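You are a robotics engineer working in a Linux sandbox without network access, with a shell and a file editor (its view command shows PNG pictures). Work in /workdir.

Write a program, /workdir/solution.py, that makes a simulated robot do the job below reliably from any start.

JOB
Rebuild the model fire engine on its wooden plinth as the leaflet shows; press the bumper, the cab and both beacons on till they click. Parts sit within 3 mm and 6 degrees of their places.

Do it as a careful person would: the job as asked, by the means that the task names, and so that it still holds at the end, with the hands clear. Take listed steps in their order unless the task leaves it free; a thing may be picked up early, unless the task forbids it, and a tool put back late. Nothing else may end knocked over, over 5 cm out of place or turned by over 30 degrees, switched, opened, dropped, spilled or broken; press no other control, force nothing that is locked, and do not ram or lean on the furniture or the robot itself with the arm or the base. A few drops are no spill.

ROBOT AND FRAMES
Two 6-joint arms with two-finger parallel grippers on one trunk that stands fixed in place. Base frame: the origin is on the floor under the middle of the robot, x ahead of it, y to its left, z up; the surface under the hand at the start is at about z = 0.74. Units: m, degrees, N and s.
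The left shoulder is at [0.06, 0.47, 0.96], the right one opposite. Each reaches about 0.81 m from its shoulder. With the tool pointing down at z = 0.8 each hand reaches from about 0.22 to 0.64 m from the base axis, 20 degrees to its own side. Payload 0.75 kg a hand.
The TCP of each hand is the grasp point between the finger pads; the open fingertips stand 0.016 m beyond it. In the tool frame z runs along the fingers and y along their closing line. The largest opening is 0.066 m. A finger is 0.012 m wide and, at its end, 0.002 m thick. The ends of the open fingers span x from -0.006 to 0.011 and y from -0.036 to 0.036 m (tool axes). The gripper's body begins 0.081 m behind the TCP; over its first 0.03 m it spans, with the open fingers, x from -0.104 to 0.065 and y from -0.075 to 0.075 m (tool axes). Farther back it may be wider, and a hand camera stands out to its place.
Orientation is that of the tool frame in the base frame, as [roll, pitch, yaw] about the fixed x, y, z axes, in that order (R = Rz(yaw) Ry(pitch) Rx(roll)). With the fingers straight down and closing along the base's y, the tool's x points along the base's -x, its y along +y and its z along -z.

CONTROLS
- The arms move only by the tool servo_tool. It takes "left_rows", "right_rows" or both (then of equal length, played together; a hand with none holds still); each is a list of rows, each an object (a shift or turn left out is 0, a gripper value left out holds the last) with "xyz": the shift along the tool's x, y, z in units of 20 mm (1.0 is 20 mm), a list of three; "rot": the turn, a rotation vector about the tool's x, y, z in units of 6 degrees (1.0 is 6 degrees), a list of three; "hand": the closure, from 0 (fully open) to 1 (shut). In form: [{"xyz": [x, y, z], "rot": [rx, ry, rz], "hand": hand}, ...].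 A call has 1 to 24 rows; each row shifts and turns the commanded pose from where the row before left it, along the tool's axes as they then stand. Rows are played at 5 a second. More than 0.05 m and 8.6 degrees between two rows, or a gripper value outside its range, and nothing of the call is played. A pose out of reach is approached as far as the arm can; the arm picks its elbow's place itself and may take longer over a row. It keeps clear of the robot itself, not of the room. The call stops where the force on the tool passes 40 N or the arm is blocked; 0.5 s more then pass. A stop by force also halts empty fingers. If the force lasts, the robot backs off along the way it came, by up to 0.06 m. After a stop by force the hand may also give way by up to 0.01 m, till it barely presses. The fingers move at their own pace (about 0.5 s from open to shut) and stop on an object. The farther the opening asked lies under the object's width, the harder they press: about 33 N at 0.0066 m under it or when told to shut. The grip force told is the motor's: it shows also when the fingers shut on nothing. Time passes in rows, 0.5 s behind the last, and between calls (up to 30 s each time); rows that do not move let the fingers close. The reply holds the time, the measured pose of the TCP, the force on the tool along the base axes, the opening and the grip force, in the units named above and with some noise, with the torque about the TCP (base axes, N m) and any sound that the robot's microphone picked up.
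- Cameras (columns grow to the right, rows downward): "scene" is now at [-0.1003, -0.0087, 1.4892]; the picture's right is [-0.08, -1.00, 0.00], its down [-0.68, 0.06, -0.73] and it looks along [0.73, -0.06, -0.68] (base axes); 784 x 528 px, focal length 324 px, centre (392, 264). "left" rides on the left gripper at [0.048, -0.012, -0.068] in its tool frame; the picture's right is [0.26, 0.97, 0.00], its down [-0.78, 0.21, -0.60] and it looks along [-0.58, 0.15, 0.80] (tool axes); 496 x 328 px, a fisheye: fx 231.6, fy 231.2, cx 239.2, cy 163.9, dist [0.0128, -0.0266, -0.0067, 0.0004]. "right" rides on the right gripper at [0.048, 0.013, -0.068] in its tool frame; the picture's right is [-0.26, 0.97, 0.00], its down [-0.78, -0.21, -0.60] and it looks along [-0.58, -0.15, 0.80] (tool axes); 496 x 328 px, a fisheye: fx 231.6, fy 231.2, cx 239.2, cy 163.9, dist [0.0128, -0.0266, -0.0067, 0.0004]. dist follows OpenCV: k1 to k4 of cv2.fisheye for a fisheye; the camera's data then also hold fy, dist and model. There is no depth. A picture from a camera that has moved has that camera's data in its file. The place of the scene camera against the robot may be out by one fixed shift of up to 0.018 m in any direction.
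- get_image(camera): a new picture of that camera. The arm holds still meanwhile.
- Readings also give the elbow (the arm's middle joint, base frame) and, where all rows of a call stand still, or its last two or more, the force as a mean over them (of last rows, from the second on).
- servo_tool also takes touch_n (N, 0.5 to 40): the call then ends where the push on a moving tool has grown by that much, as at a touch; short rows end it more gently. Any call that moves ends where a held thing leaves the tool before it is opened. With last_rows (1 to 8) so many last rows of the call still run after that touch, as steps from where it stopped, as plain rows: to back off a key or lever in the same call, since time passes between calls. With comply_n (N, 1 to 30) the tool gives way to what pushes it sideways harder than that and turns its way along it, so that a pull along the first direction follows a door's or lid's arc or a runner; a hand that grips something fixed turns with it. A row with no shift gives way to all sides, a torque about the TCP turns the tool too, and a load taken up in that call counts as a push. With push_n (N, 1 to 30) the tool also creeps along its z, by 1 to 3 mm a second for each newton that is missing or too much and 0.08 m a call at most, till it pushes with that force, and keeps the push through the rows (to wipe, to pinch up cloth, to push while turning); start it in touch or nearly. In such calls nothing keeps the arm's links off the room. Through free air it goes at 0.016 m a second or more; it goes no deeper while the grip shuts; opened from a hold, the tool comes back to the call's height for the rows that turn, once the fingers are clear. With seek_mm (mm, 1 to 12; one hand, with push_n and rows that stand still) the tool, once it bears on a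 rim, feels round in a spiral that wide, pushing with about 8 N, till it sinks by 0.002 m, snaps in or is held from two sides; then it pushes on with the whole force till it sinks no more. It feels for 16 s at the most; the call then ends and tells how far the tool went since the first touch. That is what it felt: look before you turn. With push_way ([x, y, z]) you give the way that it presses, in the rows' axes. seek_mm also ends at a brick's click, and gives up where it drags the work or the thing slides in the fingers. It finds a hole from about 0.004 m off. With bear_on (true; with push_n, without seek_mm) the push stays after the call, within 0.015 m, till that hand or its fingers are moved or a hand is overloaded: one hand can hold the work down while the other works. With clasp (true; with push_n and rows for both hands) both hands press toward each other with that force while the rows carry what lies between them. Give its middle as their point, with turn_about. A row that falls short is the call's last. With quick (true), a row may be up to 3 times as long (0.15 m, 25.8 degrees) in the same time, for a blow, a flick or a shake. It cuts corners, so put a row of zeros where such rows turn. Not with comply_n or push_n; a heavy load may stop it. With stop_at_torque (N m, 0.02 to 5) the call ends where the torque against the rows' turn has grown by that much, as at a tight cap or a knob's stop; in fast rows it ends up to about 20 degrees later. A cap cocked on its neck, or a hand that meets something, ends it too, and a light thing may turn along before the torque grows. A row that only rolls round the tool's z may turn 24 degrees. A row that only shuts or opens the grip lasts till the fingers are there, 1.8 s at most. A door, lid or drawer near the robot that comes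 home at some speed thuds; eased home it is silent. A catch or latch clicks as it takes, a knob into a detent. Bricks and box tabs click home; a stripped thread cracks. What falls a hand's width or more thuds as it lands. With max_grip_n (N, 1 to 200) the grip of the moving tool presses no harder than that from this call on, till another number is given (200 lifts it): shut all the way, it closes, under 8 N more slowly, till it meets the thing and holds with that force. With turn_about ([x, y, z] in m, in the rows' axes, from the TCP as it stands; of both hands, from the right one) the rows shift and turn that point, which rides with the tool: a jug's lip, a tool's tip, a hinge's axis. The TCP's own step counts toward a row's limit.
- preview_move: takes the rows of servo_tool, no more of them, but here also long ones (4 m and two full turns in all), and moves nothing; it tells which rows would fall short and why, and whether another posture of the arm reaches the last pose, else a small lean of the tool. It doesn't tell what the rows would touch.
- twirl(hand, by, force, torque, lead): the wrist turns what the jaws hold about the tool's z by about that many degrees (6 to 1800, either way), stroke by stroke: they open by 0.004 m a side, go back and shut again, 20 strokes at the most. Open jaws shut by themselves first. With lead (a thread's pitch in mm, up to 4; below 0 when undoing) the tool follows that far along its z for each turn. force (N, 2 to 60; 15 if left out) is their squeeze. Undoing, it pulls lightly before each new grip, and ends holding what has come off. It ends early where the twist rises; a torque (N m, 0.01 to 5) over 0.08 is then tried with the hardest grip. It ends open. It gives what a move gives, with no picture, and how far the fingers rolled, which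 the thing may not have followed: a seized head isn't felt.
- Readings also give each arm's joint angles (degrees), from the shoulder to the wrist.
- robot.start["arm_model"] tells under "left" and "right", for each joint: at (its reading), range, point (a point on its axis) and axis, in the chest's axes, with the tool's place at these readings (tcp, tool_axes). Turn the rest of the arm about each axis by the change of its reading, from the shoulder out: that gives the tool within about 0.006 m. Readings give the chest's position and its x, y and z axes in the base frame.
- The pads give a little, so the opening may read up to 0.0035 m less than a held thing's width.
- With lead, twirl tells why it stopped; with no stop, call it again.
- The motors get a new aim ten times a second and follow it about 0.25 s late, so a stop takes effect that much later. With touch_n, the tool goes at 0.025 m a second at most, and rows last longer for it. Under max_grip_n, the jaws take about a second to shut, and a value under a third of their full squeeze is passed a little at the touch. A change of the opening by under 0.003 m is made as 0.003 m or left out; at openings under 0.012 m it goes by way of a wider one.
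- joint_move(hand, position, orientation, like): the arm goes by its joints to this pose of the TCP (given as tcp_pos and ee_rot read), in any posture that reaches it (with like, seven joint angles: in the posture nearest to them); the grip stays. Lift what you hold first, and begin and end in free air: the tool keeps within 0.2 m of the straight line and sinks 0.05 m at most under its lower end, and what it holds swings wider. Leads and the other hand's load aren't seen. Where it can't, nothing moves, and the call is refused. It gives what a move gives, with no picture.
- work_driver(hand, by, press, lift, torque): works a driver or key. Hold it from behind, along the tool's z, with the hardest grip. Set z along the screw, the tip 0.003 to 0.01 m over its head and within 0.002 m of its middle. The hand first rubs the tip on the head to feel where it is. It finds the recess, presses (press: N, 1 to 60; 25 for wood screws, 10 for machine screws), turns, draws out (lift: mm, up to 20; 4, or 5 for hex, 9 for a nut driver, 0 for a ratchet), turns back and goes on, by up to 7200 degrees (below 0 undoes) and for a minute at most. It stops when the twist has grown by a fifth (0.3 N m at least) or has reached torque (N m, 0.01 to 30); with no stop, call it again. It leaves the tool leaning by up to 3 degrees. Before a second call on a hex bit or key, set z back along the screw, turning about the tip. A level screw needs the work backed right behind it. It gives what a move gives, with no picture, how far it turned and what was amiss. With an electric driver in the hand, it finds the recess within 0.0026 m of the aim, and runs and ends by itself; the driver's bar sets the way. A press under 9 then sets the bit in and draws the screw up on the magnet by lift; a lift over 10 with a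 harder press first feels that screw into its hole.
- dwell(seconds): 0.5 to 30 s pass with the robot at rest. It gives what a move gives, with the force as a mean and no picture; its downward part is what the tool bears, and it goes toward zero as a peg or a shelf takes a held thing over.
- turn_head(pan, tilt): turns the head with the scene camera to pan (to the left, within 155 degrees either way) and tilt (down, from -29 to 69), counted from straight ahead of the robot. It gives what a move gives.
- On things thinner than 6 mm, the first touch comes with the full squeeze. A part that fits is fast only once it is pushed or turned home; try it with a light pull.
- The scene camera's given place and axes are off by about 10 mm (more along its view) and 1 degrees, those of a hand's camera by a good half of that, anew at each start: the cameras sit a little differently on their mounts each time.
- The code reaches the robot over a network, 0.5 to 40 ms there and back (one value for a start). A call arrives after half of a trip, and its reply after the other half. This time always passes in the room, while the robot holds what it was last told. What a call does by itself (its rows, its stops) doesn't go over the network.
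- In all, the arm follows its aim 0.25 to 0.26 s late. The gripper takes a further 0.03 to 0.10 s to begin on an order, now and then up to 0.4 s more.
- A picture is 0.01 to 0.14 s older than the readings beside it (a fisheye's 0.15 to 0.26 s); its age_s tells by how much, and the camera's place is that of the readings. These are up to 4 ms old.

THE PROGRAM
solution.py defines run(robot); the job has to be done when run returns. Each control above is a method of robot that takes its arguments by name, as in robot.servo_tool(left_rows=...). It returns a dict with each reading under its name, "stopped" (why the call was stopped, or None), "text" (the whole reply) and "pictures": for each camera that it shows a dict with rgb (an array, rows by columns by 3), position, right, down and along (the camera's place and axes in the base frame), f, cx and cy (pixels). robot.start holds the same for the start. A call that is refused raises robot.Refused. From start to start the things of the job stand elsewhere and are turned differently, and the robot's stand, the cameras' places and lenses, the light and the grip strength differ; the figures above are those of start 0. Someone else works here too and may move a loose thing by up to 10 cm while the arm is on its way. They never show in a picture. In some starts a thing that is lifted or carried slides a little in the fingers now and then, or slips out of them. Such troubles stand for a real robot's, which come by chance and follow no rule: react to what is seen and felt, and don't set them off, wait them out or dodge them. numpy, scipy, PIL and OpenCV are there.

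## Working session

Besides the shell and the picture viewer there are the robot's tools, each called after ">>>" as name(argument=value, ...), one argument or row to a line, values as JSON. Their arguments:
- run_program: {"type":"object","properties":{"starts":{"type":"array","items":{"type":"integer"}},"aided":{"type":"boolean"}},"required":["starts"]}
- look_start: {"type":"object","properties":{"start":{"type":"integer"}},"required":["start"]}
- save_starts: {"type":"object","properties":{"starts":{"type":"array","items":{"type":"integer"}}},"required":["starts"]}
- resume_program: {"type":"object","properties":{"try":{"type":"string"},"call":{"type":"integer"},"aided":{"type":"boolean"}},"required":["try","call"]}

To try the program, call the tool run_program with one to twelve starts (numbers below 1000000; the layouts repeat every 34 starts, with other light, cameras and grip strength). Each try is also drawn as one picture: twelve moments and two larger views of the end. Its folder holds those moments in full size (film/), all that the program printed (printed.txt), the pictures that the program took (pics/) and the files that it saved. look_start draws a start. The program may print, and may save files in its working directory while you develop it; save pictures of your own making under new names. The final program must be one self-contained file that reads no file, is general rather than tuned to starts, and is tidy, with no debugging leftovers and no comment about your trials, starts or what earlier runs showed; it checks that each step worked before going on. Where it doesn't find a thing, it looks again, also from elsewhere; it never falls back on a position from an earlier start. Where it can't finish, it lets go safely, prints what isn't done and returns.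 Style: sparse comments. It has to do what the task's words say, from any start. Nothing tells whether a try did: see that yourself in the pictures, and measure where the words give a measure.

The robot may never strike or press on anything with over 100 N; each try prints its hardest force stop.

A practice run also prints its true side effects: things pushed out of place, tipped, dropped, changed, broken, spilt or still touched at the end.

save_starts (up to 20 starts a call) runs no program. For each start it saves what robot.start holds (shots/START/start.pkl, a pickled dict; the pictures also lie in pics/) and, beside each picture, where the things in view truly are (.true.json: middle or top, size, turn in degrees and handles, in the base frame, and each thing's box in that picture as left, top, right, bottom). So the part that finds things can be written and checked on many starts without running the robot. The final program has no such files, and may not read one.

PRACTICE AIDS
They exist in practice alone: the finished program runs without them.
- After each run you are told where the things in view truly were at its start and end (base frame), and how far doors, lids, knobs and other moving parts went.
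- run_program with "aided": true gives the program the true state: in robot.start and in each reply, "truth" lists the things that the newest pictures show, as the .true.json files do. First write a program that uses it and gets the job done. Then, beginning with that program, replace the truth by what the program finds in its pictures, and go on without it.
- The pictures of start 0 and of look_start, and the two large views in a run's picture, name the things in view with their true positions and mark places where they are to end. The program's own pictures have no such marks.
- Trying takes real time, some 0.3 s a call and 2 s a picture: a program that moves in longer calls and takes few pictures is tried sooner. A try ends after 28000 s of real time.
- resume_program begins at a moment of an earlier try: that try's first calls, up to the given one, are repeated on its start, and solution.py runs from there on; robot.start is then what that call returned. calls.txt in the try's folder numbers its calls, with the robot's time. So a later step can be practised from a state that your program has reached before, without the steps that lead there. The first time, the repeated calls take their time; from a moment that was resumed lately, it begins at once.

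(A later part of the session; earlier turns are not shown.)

View /workdir/v/a.png

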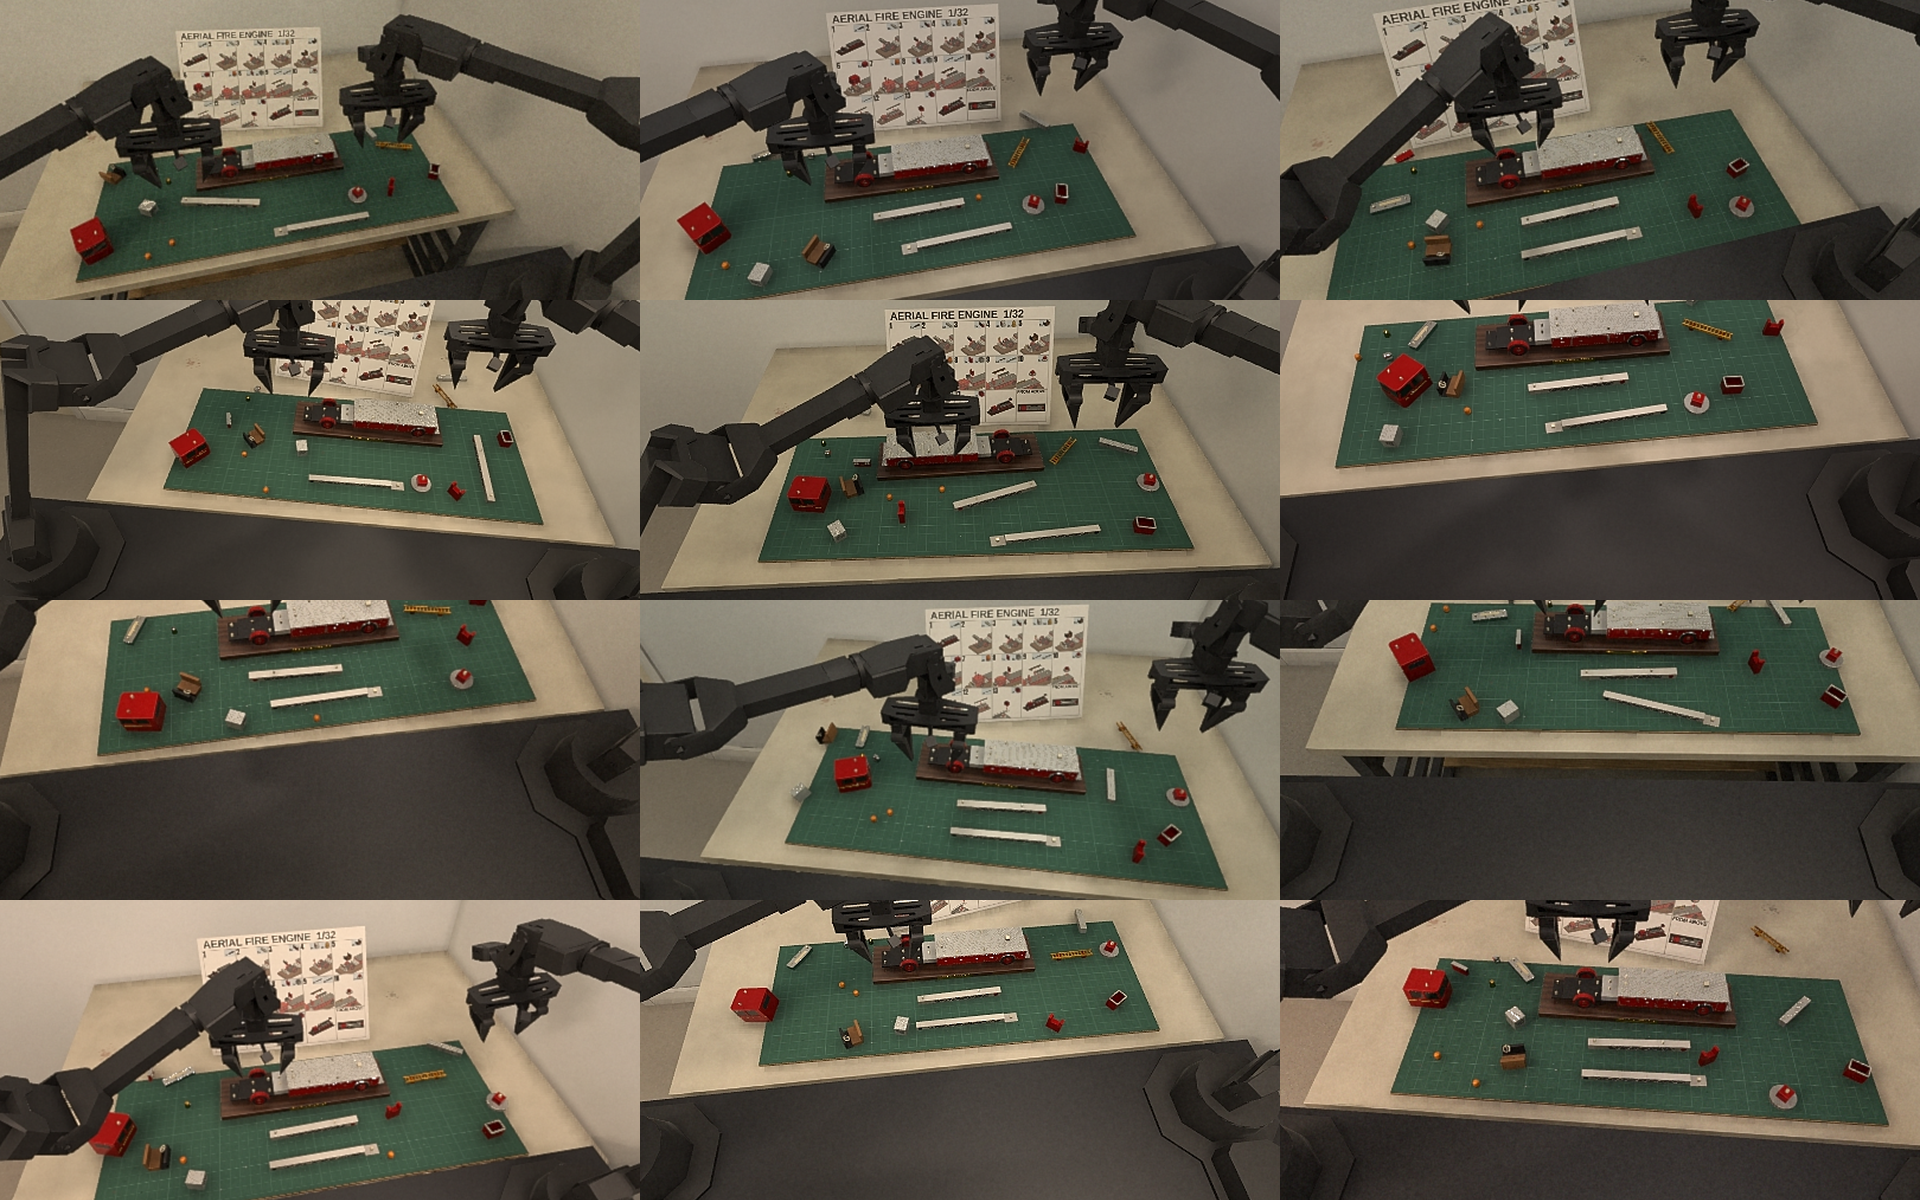

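```bash
cd /workdir; cat > tab.py <<'E'
import json,glob,numpy as np,collections,pickle
D=collections.defaultdict(list)
for s in range(34):
    T={}
    for c in ('scene','left','right'):
        for t in json.load(open(f'shots/{s}/pics/000_{c}.true.json'))['things']:
            T[(t['name'],tuple(t['centre']))]=t
    for k,t in T.items(): D[t['name']].append((s,t))
for n,L in D.items():
    C=np.array([t['centre'] for s,t in L])
    print(n,len(L),'size',set(tuple(t['size']) for s,t in L),'x',C[:,0].min(),C[:,0].max(),'y',C[:,1].min(),C[:,1].max(),'foot',set(t['foot_top_z'][0] for s,t in L),'tilt',set(t['tilt'] for s,t in L), set(k for s,t in L for k in t))
for s,t in D['fire engine chassis']:
    st=pickle.load(open(f'shots/{s}/start.pkl','rb'))
    print(s,t['centre'],t['yaw'],st['chest position'],st['head pan, tilt'],np.round(st['pictures']['scene']['position'],2),st['pictures']['scene']['f'],st['left_tcp_pos'],st['right_tcp_pos'],st['pictures']['left']['f'])
E
python3 tab.py
```

```text
fire engine chassis 34 size {(0.392, 0.112, 0.072)} x 0.454 0.59 y -0.144 -0.035 foot {0.748} tilt {0} {'centre', 'box', 'tilt', 'name', 'size', 'yaw', 'foot_top_z'}
headlight panel 34 size {(0.008, 0.04, 0.019)} x 0.48 0.737 y 0.033 0.343 foot {0.74, 0.748} tilt {0, 17, 90, 15} {'centre', 'box', 'tilt', 'name', 'size', 'yaw', 'foot_top_z'}
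brass bell 26 size {(0.013, 0.013, 0.017)} x 0.439 0.652 y 0.026 0.338 foot {0.748, 0.74} tilt {0} {'centre', 'box', 'tilt', 'name', 'size', 'yaw', 'foot_top_z'}
siren 30 size {(0.015, 0.012, 0.019)} x 0.477 0.741 y -0.064 0.335 foot {0.748, 0.74} tilt {0, 90} {'centre', 'box', 'tilt', 'name', 'size', 'yaw', 'foot_top_z'}
cab interior 34 size {(0.043, 0.044, 0.034)} x 0.276 0.632 y 0.09 0.402 foot {0.748, 0.74, 0.739} tilt {0, 17, 18, 14} {'centre', 'box', 'tilt', 'name', 'size', 'yaw', 'foot_top_z'}
engine cover 34 size {(0.026, 0.032, 0.026)} x 0.255 0.527 y -0.022 0.396 foot {0.748, 0.74} tilt {0, 19} {'centre', 'box', 'tilt', 'name', 'size', 'yaw', 'foot_top_z'}
tool locker 34 size {(0.09, 0.016, 0.014)} x 0.478 0.728 y -0.483 -0.177 foot {0.74, 0.748} tilt {0, 7, 9, 10, 12, 16} {'centre', 'box', 'tilt', 'name', 'size', 'yaw', 'foot_top_z'}
yellow ladder 34 size {(0.104, 0.015, 0.014)} x 0.444 0.709 y -0.486 -0.294 foot {0.748, 0.74, 0.738} tilt {0, 7} {'centre', 'box', 'tilt', 'name', 'size', 'yaw', 'foot_top_z'}
boom cradle 34 size {(0.012, 0.032, 0.038)} x 0.29 0.512 y -0.511 0.088 foot {0.748} tilt {0} {'centre', 'box', 'tilt', 'name', 'size', 'yaw', 'foot_top_z'}
boom turret 34 size {(0.048, 0.048, 0.033)} x 0.274 0.563 y -0.545 -0.134 foot {0.748} tilt {0} {'centre', 'box', 'tilt', 'name', 'size', 'yaw', 'foot_top_z'}
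main boom 34 size {(0.194, 0.016, 0.021)} x 0.332 0.488 y -0.387 0.074 foot {0.748} tilt {0} {'centre', 'box', 'tilt', 'name', 'size', 'yaw', 'foot_top_z'}
basket boom 34 size {(0.228, 0.022, 0.012)} x 0.274 0.408 y -0.411 0.194 foot {0.748} tilt {0} {'centre', 'box', 'tilt', 'name', 'size', 'yaw', 'foot_top_z'}
rescue basket 34 size {(0.024, 0.036, 0.025)} x 0.278 0.536 y -0.507 -0.208 foot {0.748} tilt {0} {'centre', 'box', 'tilt', 'name', 'size', 'yaw', 'foot_top_z'}
front bumper 34 size {(0.023, 0.077, 0.017)} x 0.45 0.715 y -0.11 0.338 foot {0.748, 0.74} tilt {0, 7, 8, 9, 10} {'centre', 'box', 'tilt', 'name', 'size', 'yaw', 'foot_top_z'}
fire engine cab 34 size {(0.075, 0.058, 0.06)} x 0.307 0.583 y 0.164 0.415 foot {0.748, 0.74, 0.739} tilt {0, 8, 11, 13} {'centre', 'box', 'tilt', 'name', 'size', 'yaw', 'foot_top_z'}
amber beacon 43 size {(0.012, 0.012, 0.014)} x 0.262 0.569 y -0.185 0.376 foot {0.748, 0.74} tilt {0} {'centre', 'box', 'tilt', 'name', 'size', 'yaw', 'foot_top_z'}
green work board 3 size {(0.88, 0.34, 0.008)} x 0.439 0.489 y -0.047 -0.047 foot {0.74} tilt {0} {'centre', 'box', 'tilt', 'name', 'size', 'yaw', 'foot_top_z'}
0 [0.498, -0.068, 0.784] -90.0 [0.0001, 0.0001, 0.9598] [-4.6, 43.1] [-0.1  -0.01  1.49] 324.2 [0.3403, 0.0919, 0.9787] [0.3101, -0.1692, 1.0593] 231.6
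1 [0.59, -0.062, 0.784] -90.0 [0.0, -0.0001, 0.96] [-11.3, 41.6] [-0.1  -0.02  1.49] 304.4 [0.34, 0.0944, 1.0282] [0.3354, -0.2492, 1.0595] 231.6
2 [0.511, -0.047, 0.784] -90.0 [-0.0001, 0.0002, 0.9601] [-10.0, 44.2] [-0.1  -0.02  1.49] 341.8 [0.3424, 0.084, 0.9785] [0.4076, -0.3092, 1.0628] 231.6
3 [0.454, -0.076, 0.784] -92.0 [-0.0002, -0.0001, 0.9601] [-12.7, 46.9] [-0.11 -0.02  1.48] 359.6 [0.3519, -0.0059, 0.9774] [0.3774, -0.3055, 1.0352] 231.6
4 [0.509, -0.1, 0.784] -91.0 [-0.0, -0.0001, 0.9598] [4.9, 50.2] [-0.11  0.01  1.48] 304.1 [0.3438, 0.0785, 1.0356] [0.3407, -0.2419, 1.0865] 231.6
5 [0.52, -0.043, 0.784] 92.0 [0.0001, -0.0001, 0.96] [-1.2, 45.4] [-0.1  -0.    1.48] 340.4 [0.3518, 0.0117, 0.9787] [0.3365, -0.2477, 1.0537] 231.6
6 [0.511, -0.047, 0.784] -90.0 [-0.0002, 0.0001, 0.96] [-5.8, 57.4] [-0.12 -0.01  1.46] 384.0 [0.3475, 0.0595, 1.0321] [0.3087, -0.1714, 1.066] 231.6
7 [0.494, -0.066, 0.784] -89.0 [0.0002, 0.0001, 0.9601] [-7.4, 61.7] [-0.13 -0.01  1.46] 354.5 [0.2867, 0.031, 1.0551] [0.3945, -0.3035, 1.0119] 231.6
8 [0.505, -0.054, 0.784] -91.0 [-0.0, -0.0001, 0.96] [5.3, 44.7] [-0.1   0.01  1.49] 323.9 [0.3426, 0.0805, 0.9788] [0.3887, -0.3181, 1.0508] 231.6
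9 [0.561, -0.047, 0.784] -90.0 [-0.0001, 0.0, 0.9601] [-0.9, 57.8] [-0.12 -0.    1.46] 379.8 [0.3481, 0.0527, 1.0351] [0.355, -0.2197, 1.0567] 231.6
10 [0.461, -0.097, 0.784] -90.0 [-0.0, 0.0, 0.96] [-9.6, 44.3] [-0.1  -0.02  1.49] 330.3 [0.3516, -0.0026, 0.9774] [0.3429, -0.4432, 1.0029] 231.6
11 [0.507, -0.07, 0.784] -91.0 [0.0002, -0.0001, 0.96] [-5.8, 58.5] [-0.12 -0.01  1.46] 316.9 [0.347, 0.0594, 0.9782] [0.3407, -0.3207, 1.0971] 231.6
12 [0.498, -0.038, 0.784] -90.0 [-0.0002, -0.0, 0.96] [4.8, 53.4] [-0.11  0.01  1.47] 386.0 [0.3469, 0.0623, 1.0373] [0.423, -0.3453, 1.0785] 231.6
13 [0.512, -0.039, 0.784] -91.0 [-0.0001, 0.0001, 0.9603] [-3.4, 55.9] [-0.12 -0.01  1.47] 333.4 [0.3467, 0.062, 1.0331] [0.3165, -0.1565, 1.025] 231.6
14 [0.507, -0.036, 0.784] -91.0 [-0.0, 0.0001, 0.9601] [0.2, 44.4] [-0.1   0.    1.49] 365.7 [0.3502, 0.0302, 0.9778] [0.3463, -0.2338, 1.0717] 231.6
15 [0.498, -0.039, 0.784] -89.0 [0.0001, -0.0001, 0.96] [0.9, 50.7] [-0.11  0.    1.48] 333.9 [0.3435, 0.0774, 0.9784] [0.3513, -0.2886, 1.0122] 231.6
16 [0.501, -0.061, 0.784] -91.0 [-0.0, 0.0001, 0.96] [-7.3, 49.0] [-0.11 -0.01  1.48] 393.0 [0.3491, 0.0385, 0.9781] [0.3889, -0.3031, 1.0691] 231.6
17 [0.496, -0.051, 0.784] -91.0 [-0.0, -0.0001, 0.9598] [-9.8, 51.5] [-0.11 -0.02  1.47] 317.9 [0.3834, 0.6308, 0.9653] [0.3847, -0.3673, 1.0466] 231.6
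18 [0.49, -0.066, 0.784] -89.0 [-0.0001, -0.0, 0.9599] [-7.6, 59.7] [-0.12 -0.01  1.46] 365.3 [0.3495, 0.0452, 1.0073] [0.3805, -0.2934, 1.0079] 231.6
19 [0.461, -0.081, 0.784] -90.0 [-0.0001, 0.0, 0.9601] [-5.2, 57.1] [-0.12 -0.01  1.47] 317.9 [0.3517, 0.0068, 0.9774] [0.327, -0.2597, 1.0926] 231.6
20 [0.507, -0.035, 0.784] -91.0 [0.0001, 0.0001, 0.9601] [1.9, 61.8] [-0.13  0.    1.46] 344.9 [0.3447, 0.0737, 1.0302] [0.4305, -0.3991, 1.0115] 231.6
21 [0.461, -0.097, 0.784] -90.0 [0.0, -0.0, 0.9599] [-8.3, 55.7] [-0.12 -0.01  1.47] 353.0 [0.3412, 0.0869, 0.9786] [0.4474, -0.3235, 1.0364] 231.6
22 [0.495, -0.054, 0.784] -89.0 [0.0001, -0.0, 0.9602] [1.1, 49.0] [-0.11  0.    1.48] 369.4 [0.3414, 0.0876, 0.9789] [0.3953, -0.3034, 1.0675] 231.6
23 [0.501, -0.094, 0.784] -91.0 [0.0001, -0.0002, 0.9599] [-10.1, 47.1] [-0.11 -0.02  1.48] 333.3 [0.3509, 0.0285, 1.0128] [0.4511, -0.3805, 1.0107] 231.6
24 [0.511, -0.047, 0.784] -90.0 [0.0, 0.0001, 0.96] [-13.6, 45.0] [-0.11 -0.02  1.49] 346.5 [0.3466, 0.0633, 0.9785] [0.3024, -0.1821, 1.0937] 231.6
25 [0.504, -0.144, 0.784] -91.0 [0.0, 0.0, 0.9599] [-3.6, 50.6] [-0.11 -0.01  1.48] 369.4 [0.3519, -0.0067, 0.9769] [0.3771, -0.3228, 1.055] 231.6
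26 [0.493, -0.048, 0.784] -89.0 [0.0002, 0.0002, 0.9601] [-6.5, 46.7] [-0.11 -0.01  1.48] 358.5 [0.3496, 0.0432, 1.0033] [0.323, -0.2655, 1.0856] 231.6
27 [0.511, -0.047, 0.784] -90.0 [0.0, -0.0001, 0.9598] [2.5, 42.1] [-0.1   0.    1.49] 328.4 [0.3359, 0.1078, 1.0281] [0.2906, -0.2013, 1.1005] 231.6
28 [0.55, -0.14, 0.784] -91.0 [-0.0, 0.0, 0.96] [-8.5, 41.0] [-0.1  -0.02  1.49] 367.9 [0.3475, 0.0534, 0.9784] [0.3807, -0.2633, 1.0373] 231.6
29 [0.511, -0.047, 0.784] -90.0 [-0.0001, 0.0001, 0.96] [-3.1, 43.1] [-0.1  -0.01  1.49] 351.9 [0.3448, 0.0705, 1.0325] [0.3058, -0.1775, 1.0922] 231.6
30 [0.511, -0.047, 0.784] -90.0 [-0.0001, 0.0001, 0.9598] [3.5, 63.1] [-0.13  0.    1.46] 297.6 [0.2852, 0.0409, 1.0672] [0.3623, -0.2999, 1.0493] 231.6
31 [0.511, -0.047, 0.784] -90.0 [0.0, 0.0001, 0.96] [-15.7, 49.8] [-0.11 -0.03  1.48] 306.6 [0.2871, 0.0283, 1.0553] [0.3748, -0.3594, 1.0332] 231.6
32 [0.52, -0.041, 0.784] -89.0 [0.0001, 0.0001, 0.9601] [2.5, 59.7] [-0.12  0.    1.46] 300.3 [0.3498, 0.0405, 0.9794] [0.3366, -0.2477, 1.0641] 231.6
33 [0.511, -0.047, 0.784] -90.0 [-0.0001, 0.0001, 0.96] [5.9, 58.9] [-0.12  0.01  1.46] 319.7 [0.3411, 0.0903, 1.0418] [0.3334, -0.2518, 1.0998] 231.6
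```

```bash
cd /workdir; cat > tab2.py <<'E'
import json,glob,numpy as np,collections,pickle,cv2
im=np.full((900,1500,3),255,np.uint8)
names={}
rng=np.random.default_rng(1)
for s in range(34):
    T={}
    for c in ('scene','left','right'):
        for t in json.load(open(f'shots/{s}/pics/000_{c}.true.json'))['things']:
            T[(t['name'],tuple(t['centre']))]=t
    for k,t in T.items():
        n=t['name']
        if n not in names: names[n]=tuple(int(x) for x in rng.integers(0,220,3))
        x,y,z=t['centre']
        p=(int(750-y*1200),int(1000-x*1200))
        cv2.putText(im,n.split()[-1][:4] if 'boom' not in n else n[:1]+n.split()[1][:3],p,0,0.4,names[n],1)
for x in np.arange(0.1,0.9,0.1): cv2.line(im,(0,int(1000-x*1200)),(1500,int(1000-x*1200)),(200,200,200)); cv2.putText(im,'%.1f'%x,(0,int(1000-x*1200)),0,0.5,(0,0,0))
for y in np.arange(-0.6,0.7,0.1): cv2.line(im,(int(750-y*1200),0),(int(750-y*1200),900),(200,200,200)); cv2.putText(im,'%.1f'%y,(int(750-y*1200),20),0,0.5,(0,0,0))
cv2.imwrite('v/a.png',im)
E
python3 tab2.py
```

```text
(no output)
```

View /workdir/v/a.png

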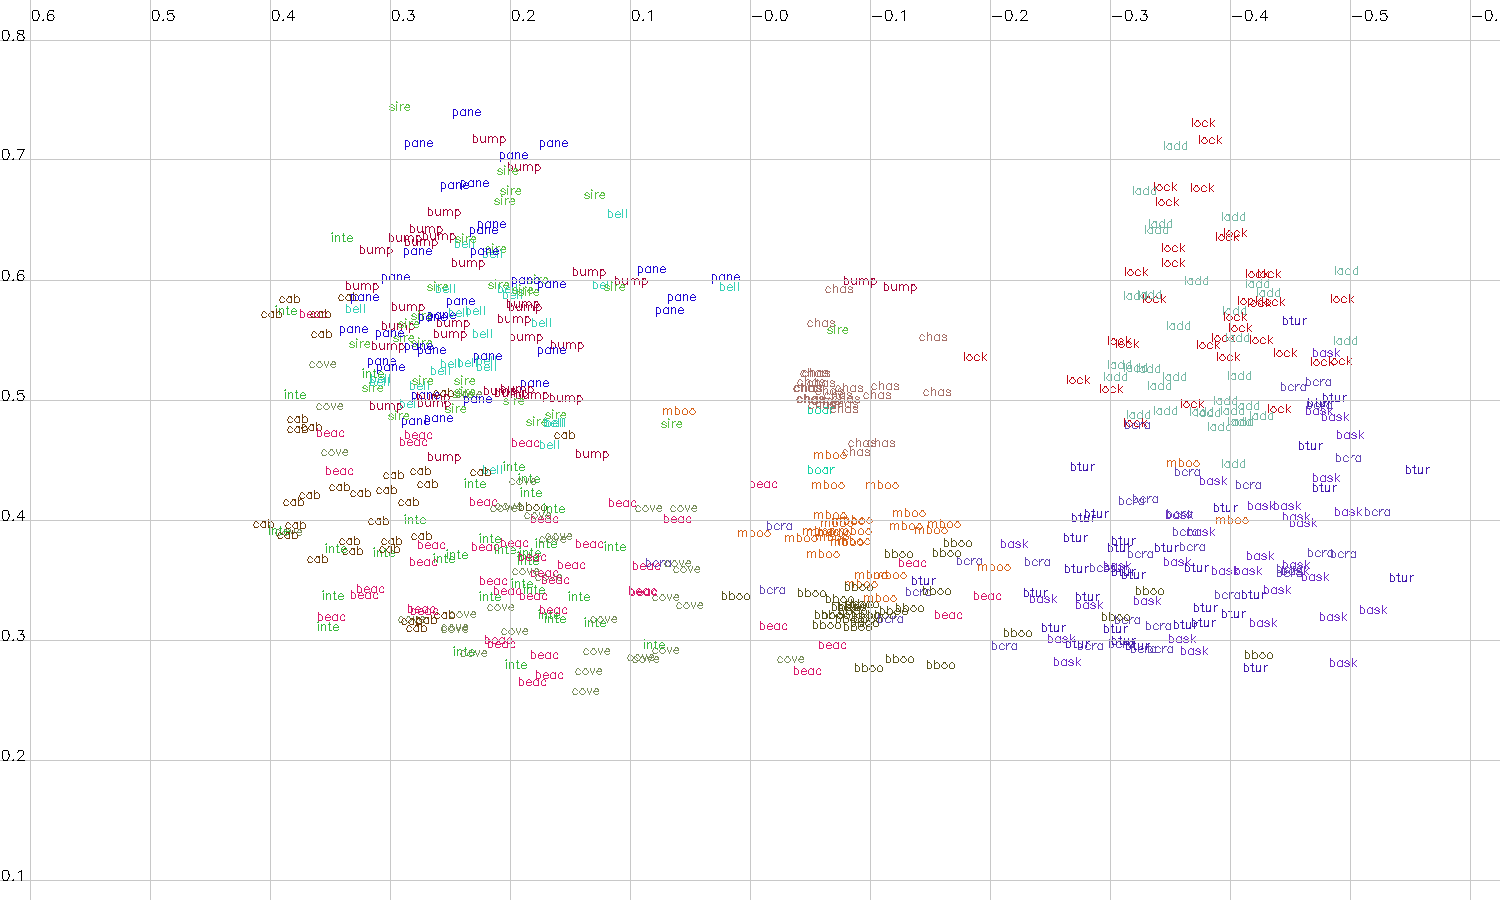

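```bash
cd /workdir; cat > tab3.py <<'E'
import json,glob,numpy as np,collections,pickle,cv2
for s in range(34):
    T={}
    for c in ('scene','left','right'):
        for t in json.load(open(f'shots/{s}/pics/000_{c}.true.json'))['things']:
            T[(t['name'],tuple(t['centre']))]=t
    o=[(t['name'],t['centre'],t['yaw'],t['tilt']) for t in T.values() if t['tilt']>0 or 'board' in t['name']]
    print(s,len(T),o)
E
python3 tab3.py
```

```text
0 16 []
1 16 []
2 16 [('tool locker', [0.633, -0.387, 0.752], -148.0, 7), ('front bumper', [0.629, 0.289, 0.753], 25.0, 10)]
3 16 [('headlight panel', [0.58, 0.254, 0.744], 59.0, 90), ('fire engine cab', [0.475, 0.375, 0.776], 0.0, 13)]
4 16 [('siren', [0.623, 0.221, 0.746], 74.0, 90)]
5 16 []
6 16 [('tool locker', [0.624, -0.342, 0.753], 135.0, 9)]
7 16 [('tool locker', [0.602, -0.412, 0.754], -115.0, 16)]
8 16 [('cab interior', [0.571, 0.396, 0.763], -92.0, 17), ('engine cover', [0.387, 0.396, 0.759], -130.0, 19)]
9 16 [('yellow ladder', [0.671, -0.318, 0.752], -42.0, 7), ('green work board', [0.489, -0.047, 0.744], -90.0, 0)]
10 16 [('headlight panel', [0.568, 0.27, 0.755], 93.0, 17)]
11 16 [('tool locker', [0.602, -0.422, 0.755], 171.0, 10), ('fire engine cab', [0.412, 0.39, 0.776], -101.0, 8)]
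12 16 []
13 16 []
14 16 [('yellow ladder', [0.594, -0.412, 0.752], 167.0, 7), ('front bumper', [0.632, 0.302, 0.754], 119.0, 8)]
15 16 [('headlight panel', [0.6, 0.308, 0.755], 76.0, 15)]
16 16 [('yellow ladder', [0.584, -0.31, 0.752], -13.0, 7), ('front bumper', [0.634, 0.274, 0.753], 114.0, 7)]
17 16 [('yellow ladder', [0.596, -0.361, 0.752], 116.0, 7)]
18 16 []
19 16 [('yellow ladder', [0.571, -0.393, 0.752], -177.0, 7)]
20 16 []
21 16 [('tool locker', [0.579, -0.425, 0.753], 171.0, 7)]
22 16 []
23 16 [('cab interior', [0.373, 0.355, 0.763], -177.0, 18)]
24 16 [('front bumper', [0.64, 0.285, 0.753], -84.0, 7)]
25 16 []
26 16 [('yellow ladder', [0.585, -0.322, 0.752], 9.0, 7)]
27 16 [('cab interior', [0.388, 0.402, 0.763], 55.0, 14), ('front bumper', [0.622, 0.326, 0.755], 93.0, 9)]
28 16 []
29 16 [('tool locker', [0.611, -0.342, 0.755], 135.0, 12), ('fire engine cab', [0.569, 0.408, 0.776], -61.0, 8), ('green work board', [0.439, -0.047, 0.744], -90.0, 0)]
30 16 []
31 16 [('green work board', [0.439, -0.047, 0.744], -90.0, 0)]
32 16 []
33 16 [('fire engine cab', [0.394, 0.415, 0.775], -6.0, 11)]
```

>>> look_start(
  start=5,
)

```text
time: 0.0
left_tcp_pos: [0.3518, 0.0117, 0.9787]
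left_ee_rot: [179.1, -0.5, 179.8]
left_force: [0.1, 1.2, 0.4]
left_wrist_torque: [-0.08, 0.01, -0.03]
left_gripper_width: 0.066
left_grasp_force: 0.0
left_joint angles: [57.5, 43.6, 0.0, 38.3, 0.0, 99.2, 57.2]
left_elbow: [0.194, 0.2591, 1.1359]
right_tcp_pos: [0.3365, -0.2477, 1.0537]
right_ee_rot: [-179.5, -0.5, -179.9]
right_force: [-0.3, -0.5, -0.7]
right_wrist_torque: [-0.05, -0.01, 0.01]
right_gripper_width: 0.066
right_grasp_force: 0.1
right_joint angles: [38.8, -0.4, 0.0, 91.7, 0.0, 89.5, 38.7]
right_elbow: [0.1049, -0.4341, 1.2601]
chest position: [0.0001, -0.0001, 0.96]
chest axes: [[1.0, 0.0004, 0.0], [-0.0004, 1.0, 0.0], [0.0, 0.0, 1.0]]
head pan, tilt: [-1.2, 45.4]
pictures: runs/003_start5/pics/000_scene.png, runs/003_start5/pics/000_right.png, runs/003_start5/pics/000_left.png
```

View /workdir/runs/003_start5/pics/000_scene.png

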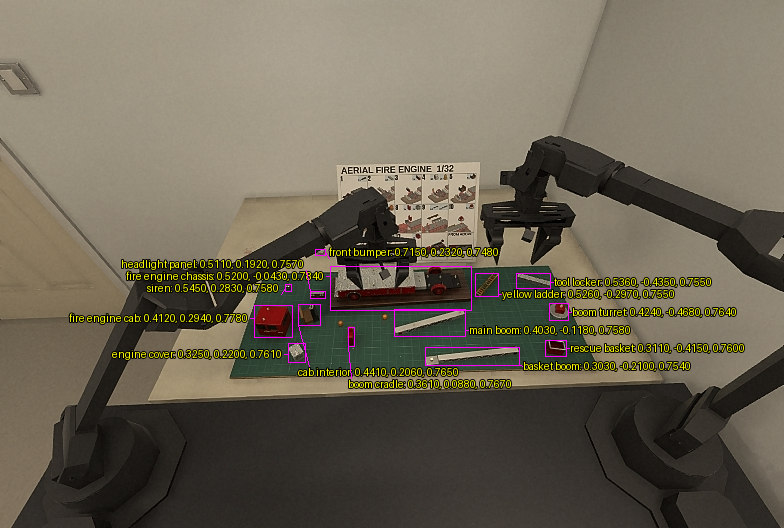

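```bash
cd /workdir; cat > util.py <<'E'
import json,pickle,numpy as np,cv2,glob,os
from scipy.spatial.transform import Rotation as Rot
def loadpic(path):
    d=json.load(open(path[:-4]+'.json'))
    d['rgb']=cv2.imread(path)[:,:,::-1].copy()
    for k in ('position','right','down','along'): d[k]=np.array(d[k],float)
    return d
def camR(p):
    R=np.stack([p['right'],p['down'],p['along']],1)
    U,_,V=np.linalg.svd(R); return U@V
def ray(p,uv):
    uv=np.atleast_2d(np.array(uv,float))
    x=(uv[:,0]-p['cx'])/p['f']; y=(uv[:,1]-p['cy'])/p.get('fy',p['f'])
    if p.get('model')=='fisheye':
        td=np.hypot(x,y); t=td.copy(); k=p['dist']
        for _ in range(10):
            t2=t*t; t=td/(1+t2*(k[0]+t2*(k[1]+t2*(k[2]+t2*k[3]))))
        s=np.sin(t)/np.maximum(td,1e-9)
        d=np.stack([x*s,y*s,np.cos(t)],1)
    else:
        d=np.stack([x,y,np.ones_like(x)],1); d/=np.linalg.norm(d,axis=1,keepdims=True)
    return d@camR(p).T
def onz(p,uv,z):
    d=ray(p,uv); return p['position']+d*((z-p['position'][2])/d[:,2])[:,None]
def montage(ims,cols,out,scale=1,labels=None,interp=cv2.INTER_CUBIC):
    ims=[cv2.resize(i,None,fx=scale,fy=scale,interpolation=interp) if scale!=1 else i.copy() for i in ims]
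    h=max(i.shape[0] for i in ims); w=max(i.shape[1] for i in ims)
    rows=(len(ims)+cols-1)//cols
    W=np.zeros((rows*h,cols*w,3),np.uint8)
    for k,i in enumerate(ims):
        i=np.ascontiguousarray(i)
        if labels is not None: cv2.putText(i,str(labels[k]),(3,14),0,0.5,(255,255,0),1)
        W[(k//cols)*h:(k//cols)*h+i.shape[0],(k%cols)*w:(k%cols)*w+i.shape[1]]=i
    cv2.imwrite(out,W[:,:,::-1])
E
python3 -c "
from util import *
p=loadpic('shots/0/pics/000_scene.png')
print(onz(p,[[160+1158/4,160+428/4],[160+800/4,160+472/4]],0.74))
for z in (0.9,0.95,1.0): print(onz(p,[[160+605/4,160+108/4],[160+1143/4,160+62/4]],z))
print(onz(p,np.array([[218,990],[1690,888],[1480,492],[360,545]])/4+160,0.748))
p=loadpic('shots/0/pics/000_right.png')
print(onz(p,[[725/3,685/3],[1060/3,580/3]],0.74))
"

```

```text
[[ 0.6686225  -0.26422265  0.74      ]
 [ 0.64105104  0.03520913  0.74      ]]
[[ 0.95257083  0.19528836  0.9       ]
 [ 0.99770884 -0.30026724  0.9       ]]
[[ 0.86322334  0.17797774  0.95      ]
 [ 0.9045309  -0.2755246   0.95      ]]
[[ 0.77387585  0.16066712  1.        ]
 [ 0.81135296 -0.25078197  1.        ]]
[[ 0.24678431  0.36786176  0.748     ]
 [ 0.23816037 -0.49666093  0.748     ]
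 [ 0.56785775 -0.49898355  0.748     ]
 [ 0.58244286  0.36722816  0.748     ]]
[[ 0.74669402 -0.28120378  0.74      ]
 [ 0.69460192  0.02131236  0.74      ]]
```

```bash
cd /workdir; cat > solution.py <<'E'
import numpy as np, time
from scipy.spatial.transform import Rotation as Rot
def run(robot):
    def brief(tag,r,h):
        print(tag,'t',r['time'],r[h+'_tcp_pos'],r[h+'_ee_rot'],r[h+'_force'],r['stopped'],list(r['pictures']))
    r=robot.servo_tool(left_rows=[{"xyz":[0,0,-1]}]*3)
    print(r['text']); print(list(r['pictures']), [k for k in r])
    r=robot.servo_tool(left_rows=[{}]*2); brief('still',r,'left')
    r=robot.joint_move(hand='right',position=[0.33,-0.45,1.05],orientation=[180,0,180]); print(r['text'])
    n=np.array([-np.cos(np.radians(22)),0,np.sin(np.radians(22))]); up=np.array([n[2],0,-n[0]])
    for h,ys,yaw in (('left',(0.11,0.03,-0.04),-15),('right',(-0.2,-0.12),15)):
        cam=np.array([0.048,-0.012 if h=='left' else 0.013,-0.068])
        for y in ys:
            for s in (0.22,0.14,0.07):
                p=np.array([0.665-0.09*y,y,0.745])+up*s
                R=(Rot.from_euler('z',yaw,degrees=True)*Rot.from_euler('y',-40,degrees=True)*Rot.from_euler('xyz',[180,0,180],degrees=True))
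                c=p+n*0.125
                tcp=c-R.apply(cam)
                try:
                    r=robot.joint_move(hand=h,position=tcp.tolist(),orientation=R.as_euler('xyz',degrees=True).tolist())
                except robot.Refused as e:
                    print('refused',tcp,e); continue
                brief(str(tcp.round(4)),r,h)
                r=robot.get_image(camera=h)
        robot.joint_move(hand=h,position=[0.33,0.45 if h=='left' else -0.45,1.05],orientation=[180,0,180])
    r=robot.get_image(camera='scene'); print(r['text'])
E
```

```text
(no output)
```

>>> run_program(
  starts=[0],
  aided=true,
)

```text
start 0: the program ran to its end; ended at 16 s after 26 calls; force stops 0; side effects: none; picture: runs/004_start0/film.png
truly, at the start (base frame, m): fire engine chassis middle [0.498, -0.068, 0.784], turned -90.0 degrees; headlight panel middle [0.676, 0.259, 0.749], turned -47.0 degrees; brass bell middle [0.515, 0.317, 0.756], turned 123.0 degrees; siren middle [0.502, 0.249, 0.758], turned -76.0 degrees; cab interior middle [0.377, 0.18, 0.765], turned -137.0 degrees; engine cover middle [0.288, 0.14, 0.761], turned -101.0 degrees; tool locker middle [0.675, -0.335, 0.747], turned 95.0 degrees; yellow ladder middle [0.559, -0.346, 0.755], turned -99.0 degrees; boom cradle middle [0.294, -0.298, 0.767], turned -36.0 degrees; boom turret middle [0.354, -0.3, 0.764], turned -144.0 degrees; main boom middle [0.388, -0.073, 0.758], turned -87.0 degrees; basket boom middle [0.318, -0.084, 0.754], turned -89.0 degrees; rescue basket middle [0.288, -0.358, 0.76], turned -136.0 degrees; front bumper middle [0.543, 0.167, 0.756], turned 67.0 degrees; fire engine cab middle [0.365, 0.37, 0.778], turned -125.0 degrees; amber beacon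 middle [0.271, -0.035, 0.755], turned -62.0 degrees
truly, at the end (base frame, m): fire engine chassis middle [0.498, -0.068, 0.784], turned -90.0 degrees; headlight panel middle [0.676, 0.259, 0.749], turned -47.0 degrees; siren middle [0.502, 0.249, 0.758], turned -76.0 degrees; cab interior middle [0.377, 0.18, 0.765], turned -137.0 degrees; engine cover middle [0.288, 0.14, 0.761], turned -101.0 degrees; tool locker middle [0.675, -0.335, 0.747], turned 95.0 degrees; yellow ladder middle [0.559, -0.346, 0.755], turned -99.0 degrees; boom cradle middle [0.294, -0.298, 0.767], turned -36.0 degrees; boom turret middle [0.354, -0.3, 0.764], turned -144.0 degrees; main boom middle [0.388, -0.073, 0.758], turned -87.0 degrees; basket boom middle [0.318, -0.084, 0.754], turned -89.0 degrees; rescue basket middle [0.288, -0.358, 0.76], turned -136.0 degrees; front bumper middle [0.543, 0.167, 0.756], turned 67.0 degrees; fire engine cab middle [0.365, 0.37, 0.778], turned -125.0 degrees; amber beacon middle [0.271, -0.035, 0.755], turned -62.0 degrees
left_grasp_force', 'left_joint angles', 'left_elbow', 'right_tcp_pos', 'right_ee_rot', 'right_force', 'right_wrist_torque', 'right_gripper_width', 'right_grasp_force', 'right_joint angles', 'right_elbow', "left joints allow a turn about the tool's z of", 'chest position', 'chest axes', 'head pan, tilt', 'truth', 'pictures']
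still t 2.1 [0.3403, 0.0916, 1.0369] [179.1, -0.6, 179.7] [-7.6, 10.3, -6.7] None []
time: 3.7
left_tcp_pos: [0.3403, 0.0914, 1.0372]
left_ee_rot: [179.2, -0.6, 179.7]
left_force: [-7.3, 9.4, -6.4]
left_wrist_torque: [-0.3, -0.12, -0.02]
left_gripper_width: 0.066
left_grasp_force: 0.0
left_joint angles: [53.5, 23.9, 0.0, 61.0, 0.0, 96.1, 53.2]
left_elbow: [0.165, 0.3289, 1.2101]
right_tcp_pos: [0.3308, -0.4501, 1.0451]
right_ee_rot: [-179.9, -1.2, 180.0]
right_force: [9.0, 1.5, 5.2]
right_wrist_torque: [-0.13, 0.23, -0.03]
right_gripper_width: 0.066
right_grasp_force: 0.0
right_joint angles: [4.2, -15.6, 0.0, 109.5, 0.0, 87.4, 4.2]
right_elbow: [0.0369, -0.472, 1.2651]
chest position: [0.0001, 0.0001, 0.9598]
chest axes: [[1.0, -0.0001, 0.0], [0.0001, 1.0, 0.0], [0.0, 0.0, 1.0]]
head pan, tilt: [-4.6, 43.1]
refused [0.70245871 0.10076143 0.97456906] it found no way there; nothing moved
[0.6725 0.1008 0.9004] t 5.3 [0.6697, 0.106, 0.8856] [179.7, 38.2, 165.4] [-21.5, 14.6, 0.8] None []
[0.6463 0.1008 0.8355] t 6.5 [0.6405, 0.1054, 0.8047] [178.6, 37.1, 164.4] [23.3, -17.6, -6.4] None []
refused [0.70965871 0.02076143 0.97456906] it found no way there; nothing moved
refused [0.67969018 0.02076143 0.90039435] it found no way there; nothing moved
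refused [0.65346772 0.02076143 0.83549148] it found no way there; nothing moved
refused [ 0.71595871 -0.04923857  0.97456906] it found no way there; nothing moved
refused [ 0.68599018 -0.04923857  0.90039435] it found no way there; nothing moved
refused [ 0.65976772 -0.04923857  0.83549148] it found no way there; nothing moved
refused [ 0.73061753 -0.19172736  0.97456906] it found no way there; nothing moved
[ 0.7006 -0.1917  0.9004] t 11.0 [0.6957, -0.1929, 0.8872] [-179.5, 38.2, -164.8] [-18.0, -9.7, 1.3] None []
[ 0.6744 -0.1917  0.8355] t 12.1 [0.6695, -0.1941, 0.8108] [-179.3, 37.6, -164.8] [17.6, 7.7, -5.2] None []
refused [ 0.72341753 -0.11172736  0.97456906] it found no way there; nothing moved
refused [ 0.693449   -0.11172736  0.90039435] it found no way there; nothing moved
[ 0.6672 -0.1117  0.8355] t 13.2 [0.6608, -0.1104, 0.8235] [-179.7, 38.6, -164.1] [-18.2, -12.7, 2.3] None []
taken
```

```bash
ls /workdir/runs/*
```

```text
/workdir/runs/003_start5:
pics

/workdir/runs/004_start0:
calls.txt
film
film.png
pics
printed.txt
solution.py
```

```bash
cd /workdir; ls runs/004_start0/pics runs/004_start0/film; head -c 3500 runs/004_start0/printed.txt; cat runs/004_start0/calls.txt | cut -c1-200 | head -12
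```

```text
runs/004_start0/film:
00_0s.png
01_0s.png
02_5s.png
03_5s.png
04_5s.png
05_11s.png
06_11s.png
07_16s.png
08_16s.png
09_16s.png
10_16s.png
11_16s.png

runs/004_start0/pics:
000_left.json
000_left.png
000_right.json
000_right.png
000_scene.json
000_scene.png
007_left.json
007_left.png
009_left.json
009_left.png
020_right.json
020_right.png
022_right.json
022_right.png
026_right.json
026_right.png
028_scene.json
028_scene.png
time: 1.2
left_tcp_pos: [0.3405, 0.0915, 1.0365]
left_ee_rot: [179.1, -0.6, 179.7]
left_force: [-6.8, 9.4, -6.9]
left_wrist_torque: [-0.26, -0.11, -0.02]
left_gripper_width: 0.066
left_grasp_force: 0.1
left_joint angles: [53.5, 23.9, 0.0, 61.2, 0.0, 96.0, 53.2]
left_elbow: [0.165, 0.3289, 1.2101]
right_tcp_pos: [0.3099, -0.1693, 1.0593]
right_ee_rot: [-179.4, -0.6, -179.7]
right_force: [1.4, 0.6, 0.0]
right_wrist_torque: [0.0, -0.11, -0.04]
right_gripper_width: 0.066
right_grasp_force: 0.1
right_joint angles: [50.2, 6.7, 0.0, 81.8, 0.1, 92.4, 49.9]
right_elbow: [0.12, -0.398, 1.2511]
left joints allow a turn about the tool's z of: [220.0, -120.0]
chest position: [0.0001, 0.0001, 0.9598]
chest axes: [[1.0, 0.0, 0.0], [0.0, 1.0, 0.0], [0.0, 0.0, 1.0]]
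head pan, tilt: [-4.6, 43.1]
[] ['stopped', 'text', 'time', 'left_tcp_pos', 'left_ee_rot', 'left_force', 'left_wrist_torque', 'left_gripper_width', 'left_grasp_force', 'left_joint angles', 'left_elbow', 'right_tcp_pos', 'right_ee_rot', 'right_force', 'right_wrist_torque', 'right_gripper_width', 'right_grasp_force', 'right_joint angles', 'right_elbow', "left joints allow a turn about the tool's z of", 'chest position', 'chest axes', 'head pan, tilt', 'truth', 'pictures']
still t 2.1 [0.3403, 0.0916, 1.0369] [179.1, -0.6, 179.7] [-7.6, 10.3, -6.7] None []
time: 3.7
left_tcp_pos: [0.3403, 0.0914, 1.0372]
left_ee_rot: [179.2, -0.6, 179.7]
left_force: [-7.3, 9.4, -6.4]
left_wrist_torque: [-0.3, -0.12, -0.02]
left_gripper_width: 0.066
left_grasp_force: 0.0
left_joint angles: [53.5, 23.9, 0.0, 61.0, 0.0, 96.1, 53.2]
left_elbow: [0.165, 0.3289, 1.2101]
right_tcp_pos: [0.3308, -0.4501, 1.0451]
right_ee_rot: [-179.9, -1.2, 180.0]
right_force: [9.0, 1.5, 5.2]
right_wrist_torque: [-0.13, 0.23, -0.03]
right_gripper_width: 0.066
right_grasp_force: 0.0
right_joint angles: [4.2, -15.6, 0.0, 109.5, 0.0, 87.4, 4.2]
right_elbow: [0.0369, -0.472, 1.2651]
chest position: [0.0001, 0.0001, 0.9598]
chest axes: [[1.0, -0.0001, 0.0], [0.0001, 1.0, 0.0], [0.0, 0.0, 1.0]]
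head pan, tilt: [-4.6, 43.1]
refused [0.70245871 0.10076143 0.97456906] it found no way there; nothing moved
[0.6725 0.1008 0.9004] t 5.3 [0.6697, 0.106, 0.8856] [179.7, 38.2, 165.4] [-21.5, 14.6, 0.8] None []
[0.6463 0.1008 0.8355] t 6.5 [0.6405, 0.1054, 0.8047] [178.6, 37.1, 164.4] [23.3, -17.6, -6.4] None []
refused [0.70965871 0.02076143 0.97456906] it found no way there; nothing moved
refused [0.67969018 0.02076143 0.90039435] it found no way there; nothing moved
refused [0.65346772 0.02076143 0.83549148] it found no way there; nothing moved
refused [ 0.71595871 -0.04923857  0.97456906] it found no way there; nothing moved
refused [ 0.68599018 -0.04923857  0.90039435] it found no way there; nothing moved
refused [ 0.65976772 -0.04923857  0.83549148] it found no way there; nothing moved
refused [ 0.73061753 -0.19172736  0.97456906] it found no way there; nothing moved
[ 0.7006 -0.1917  0.9004] t 11.0 [0.6957, -0.1929, 0.8872] [-179.5, 38.2, -164.8] [-18.0, -9.7, 1.3] None []
[ 0.6744 -0.1917  0.8355] t 12.1 [0.6695, -0.1941, 0.8108] [-179.3, 37.6, -164.8] [17.6, 7.7, -5.2] None []
refused [ 0.72341753 -0.11172736  0.97456906] it found no way there; nothing moved
refused [ 0.693449   -0.11172736  0.90039435] it found no way there; nothing moved
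[ 0.6672 -0.1117  0.8355] t 13.2 [0.6608, -0.1104, 0.8235] [-179.7, 38.6, -164.1] [-18.2, -12.7, 2.3] None []
taken
1 1.2 s servo_tool
2 2.1 s servo_tool
3 3.7 s joint_move
4 5.3 s joint_move
5 5.3 s get_image
6 6.5 s joint_move
7 6.5 s get_image
8 8.9 s joint_move
9 11.0 s joint_move
10 11.0 s get_image
11 12.1 s joint_move
12 12.1 s get_image
```

View /workdir/runs/004_start0/film.png

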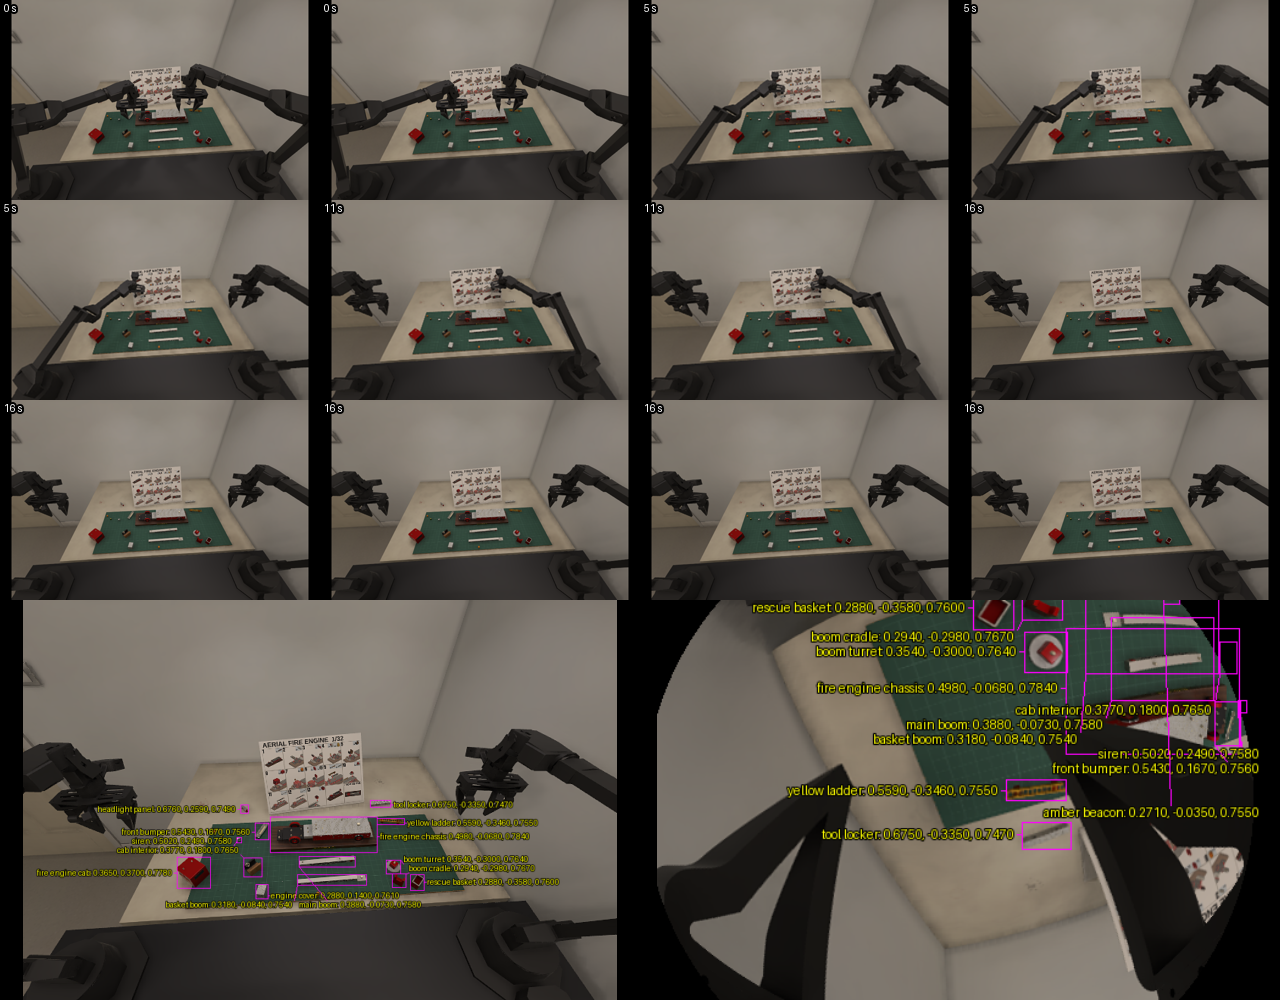

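```bash
cd /workdir; python3 -c "
from util import *
fs=['007_left','009_left','020_right','022_right']
montage([loadpic(f'runs/004_start0/pics/{f}.png')['rgb'][::-1,::-1] for f in fs],2,'v/a.png',2)
"
```

```text
(no output)
```

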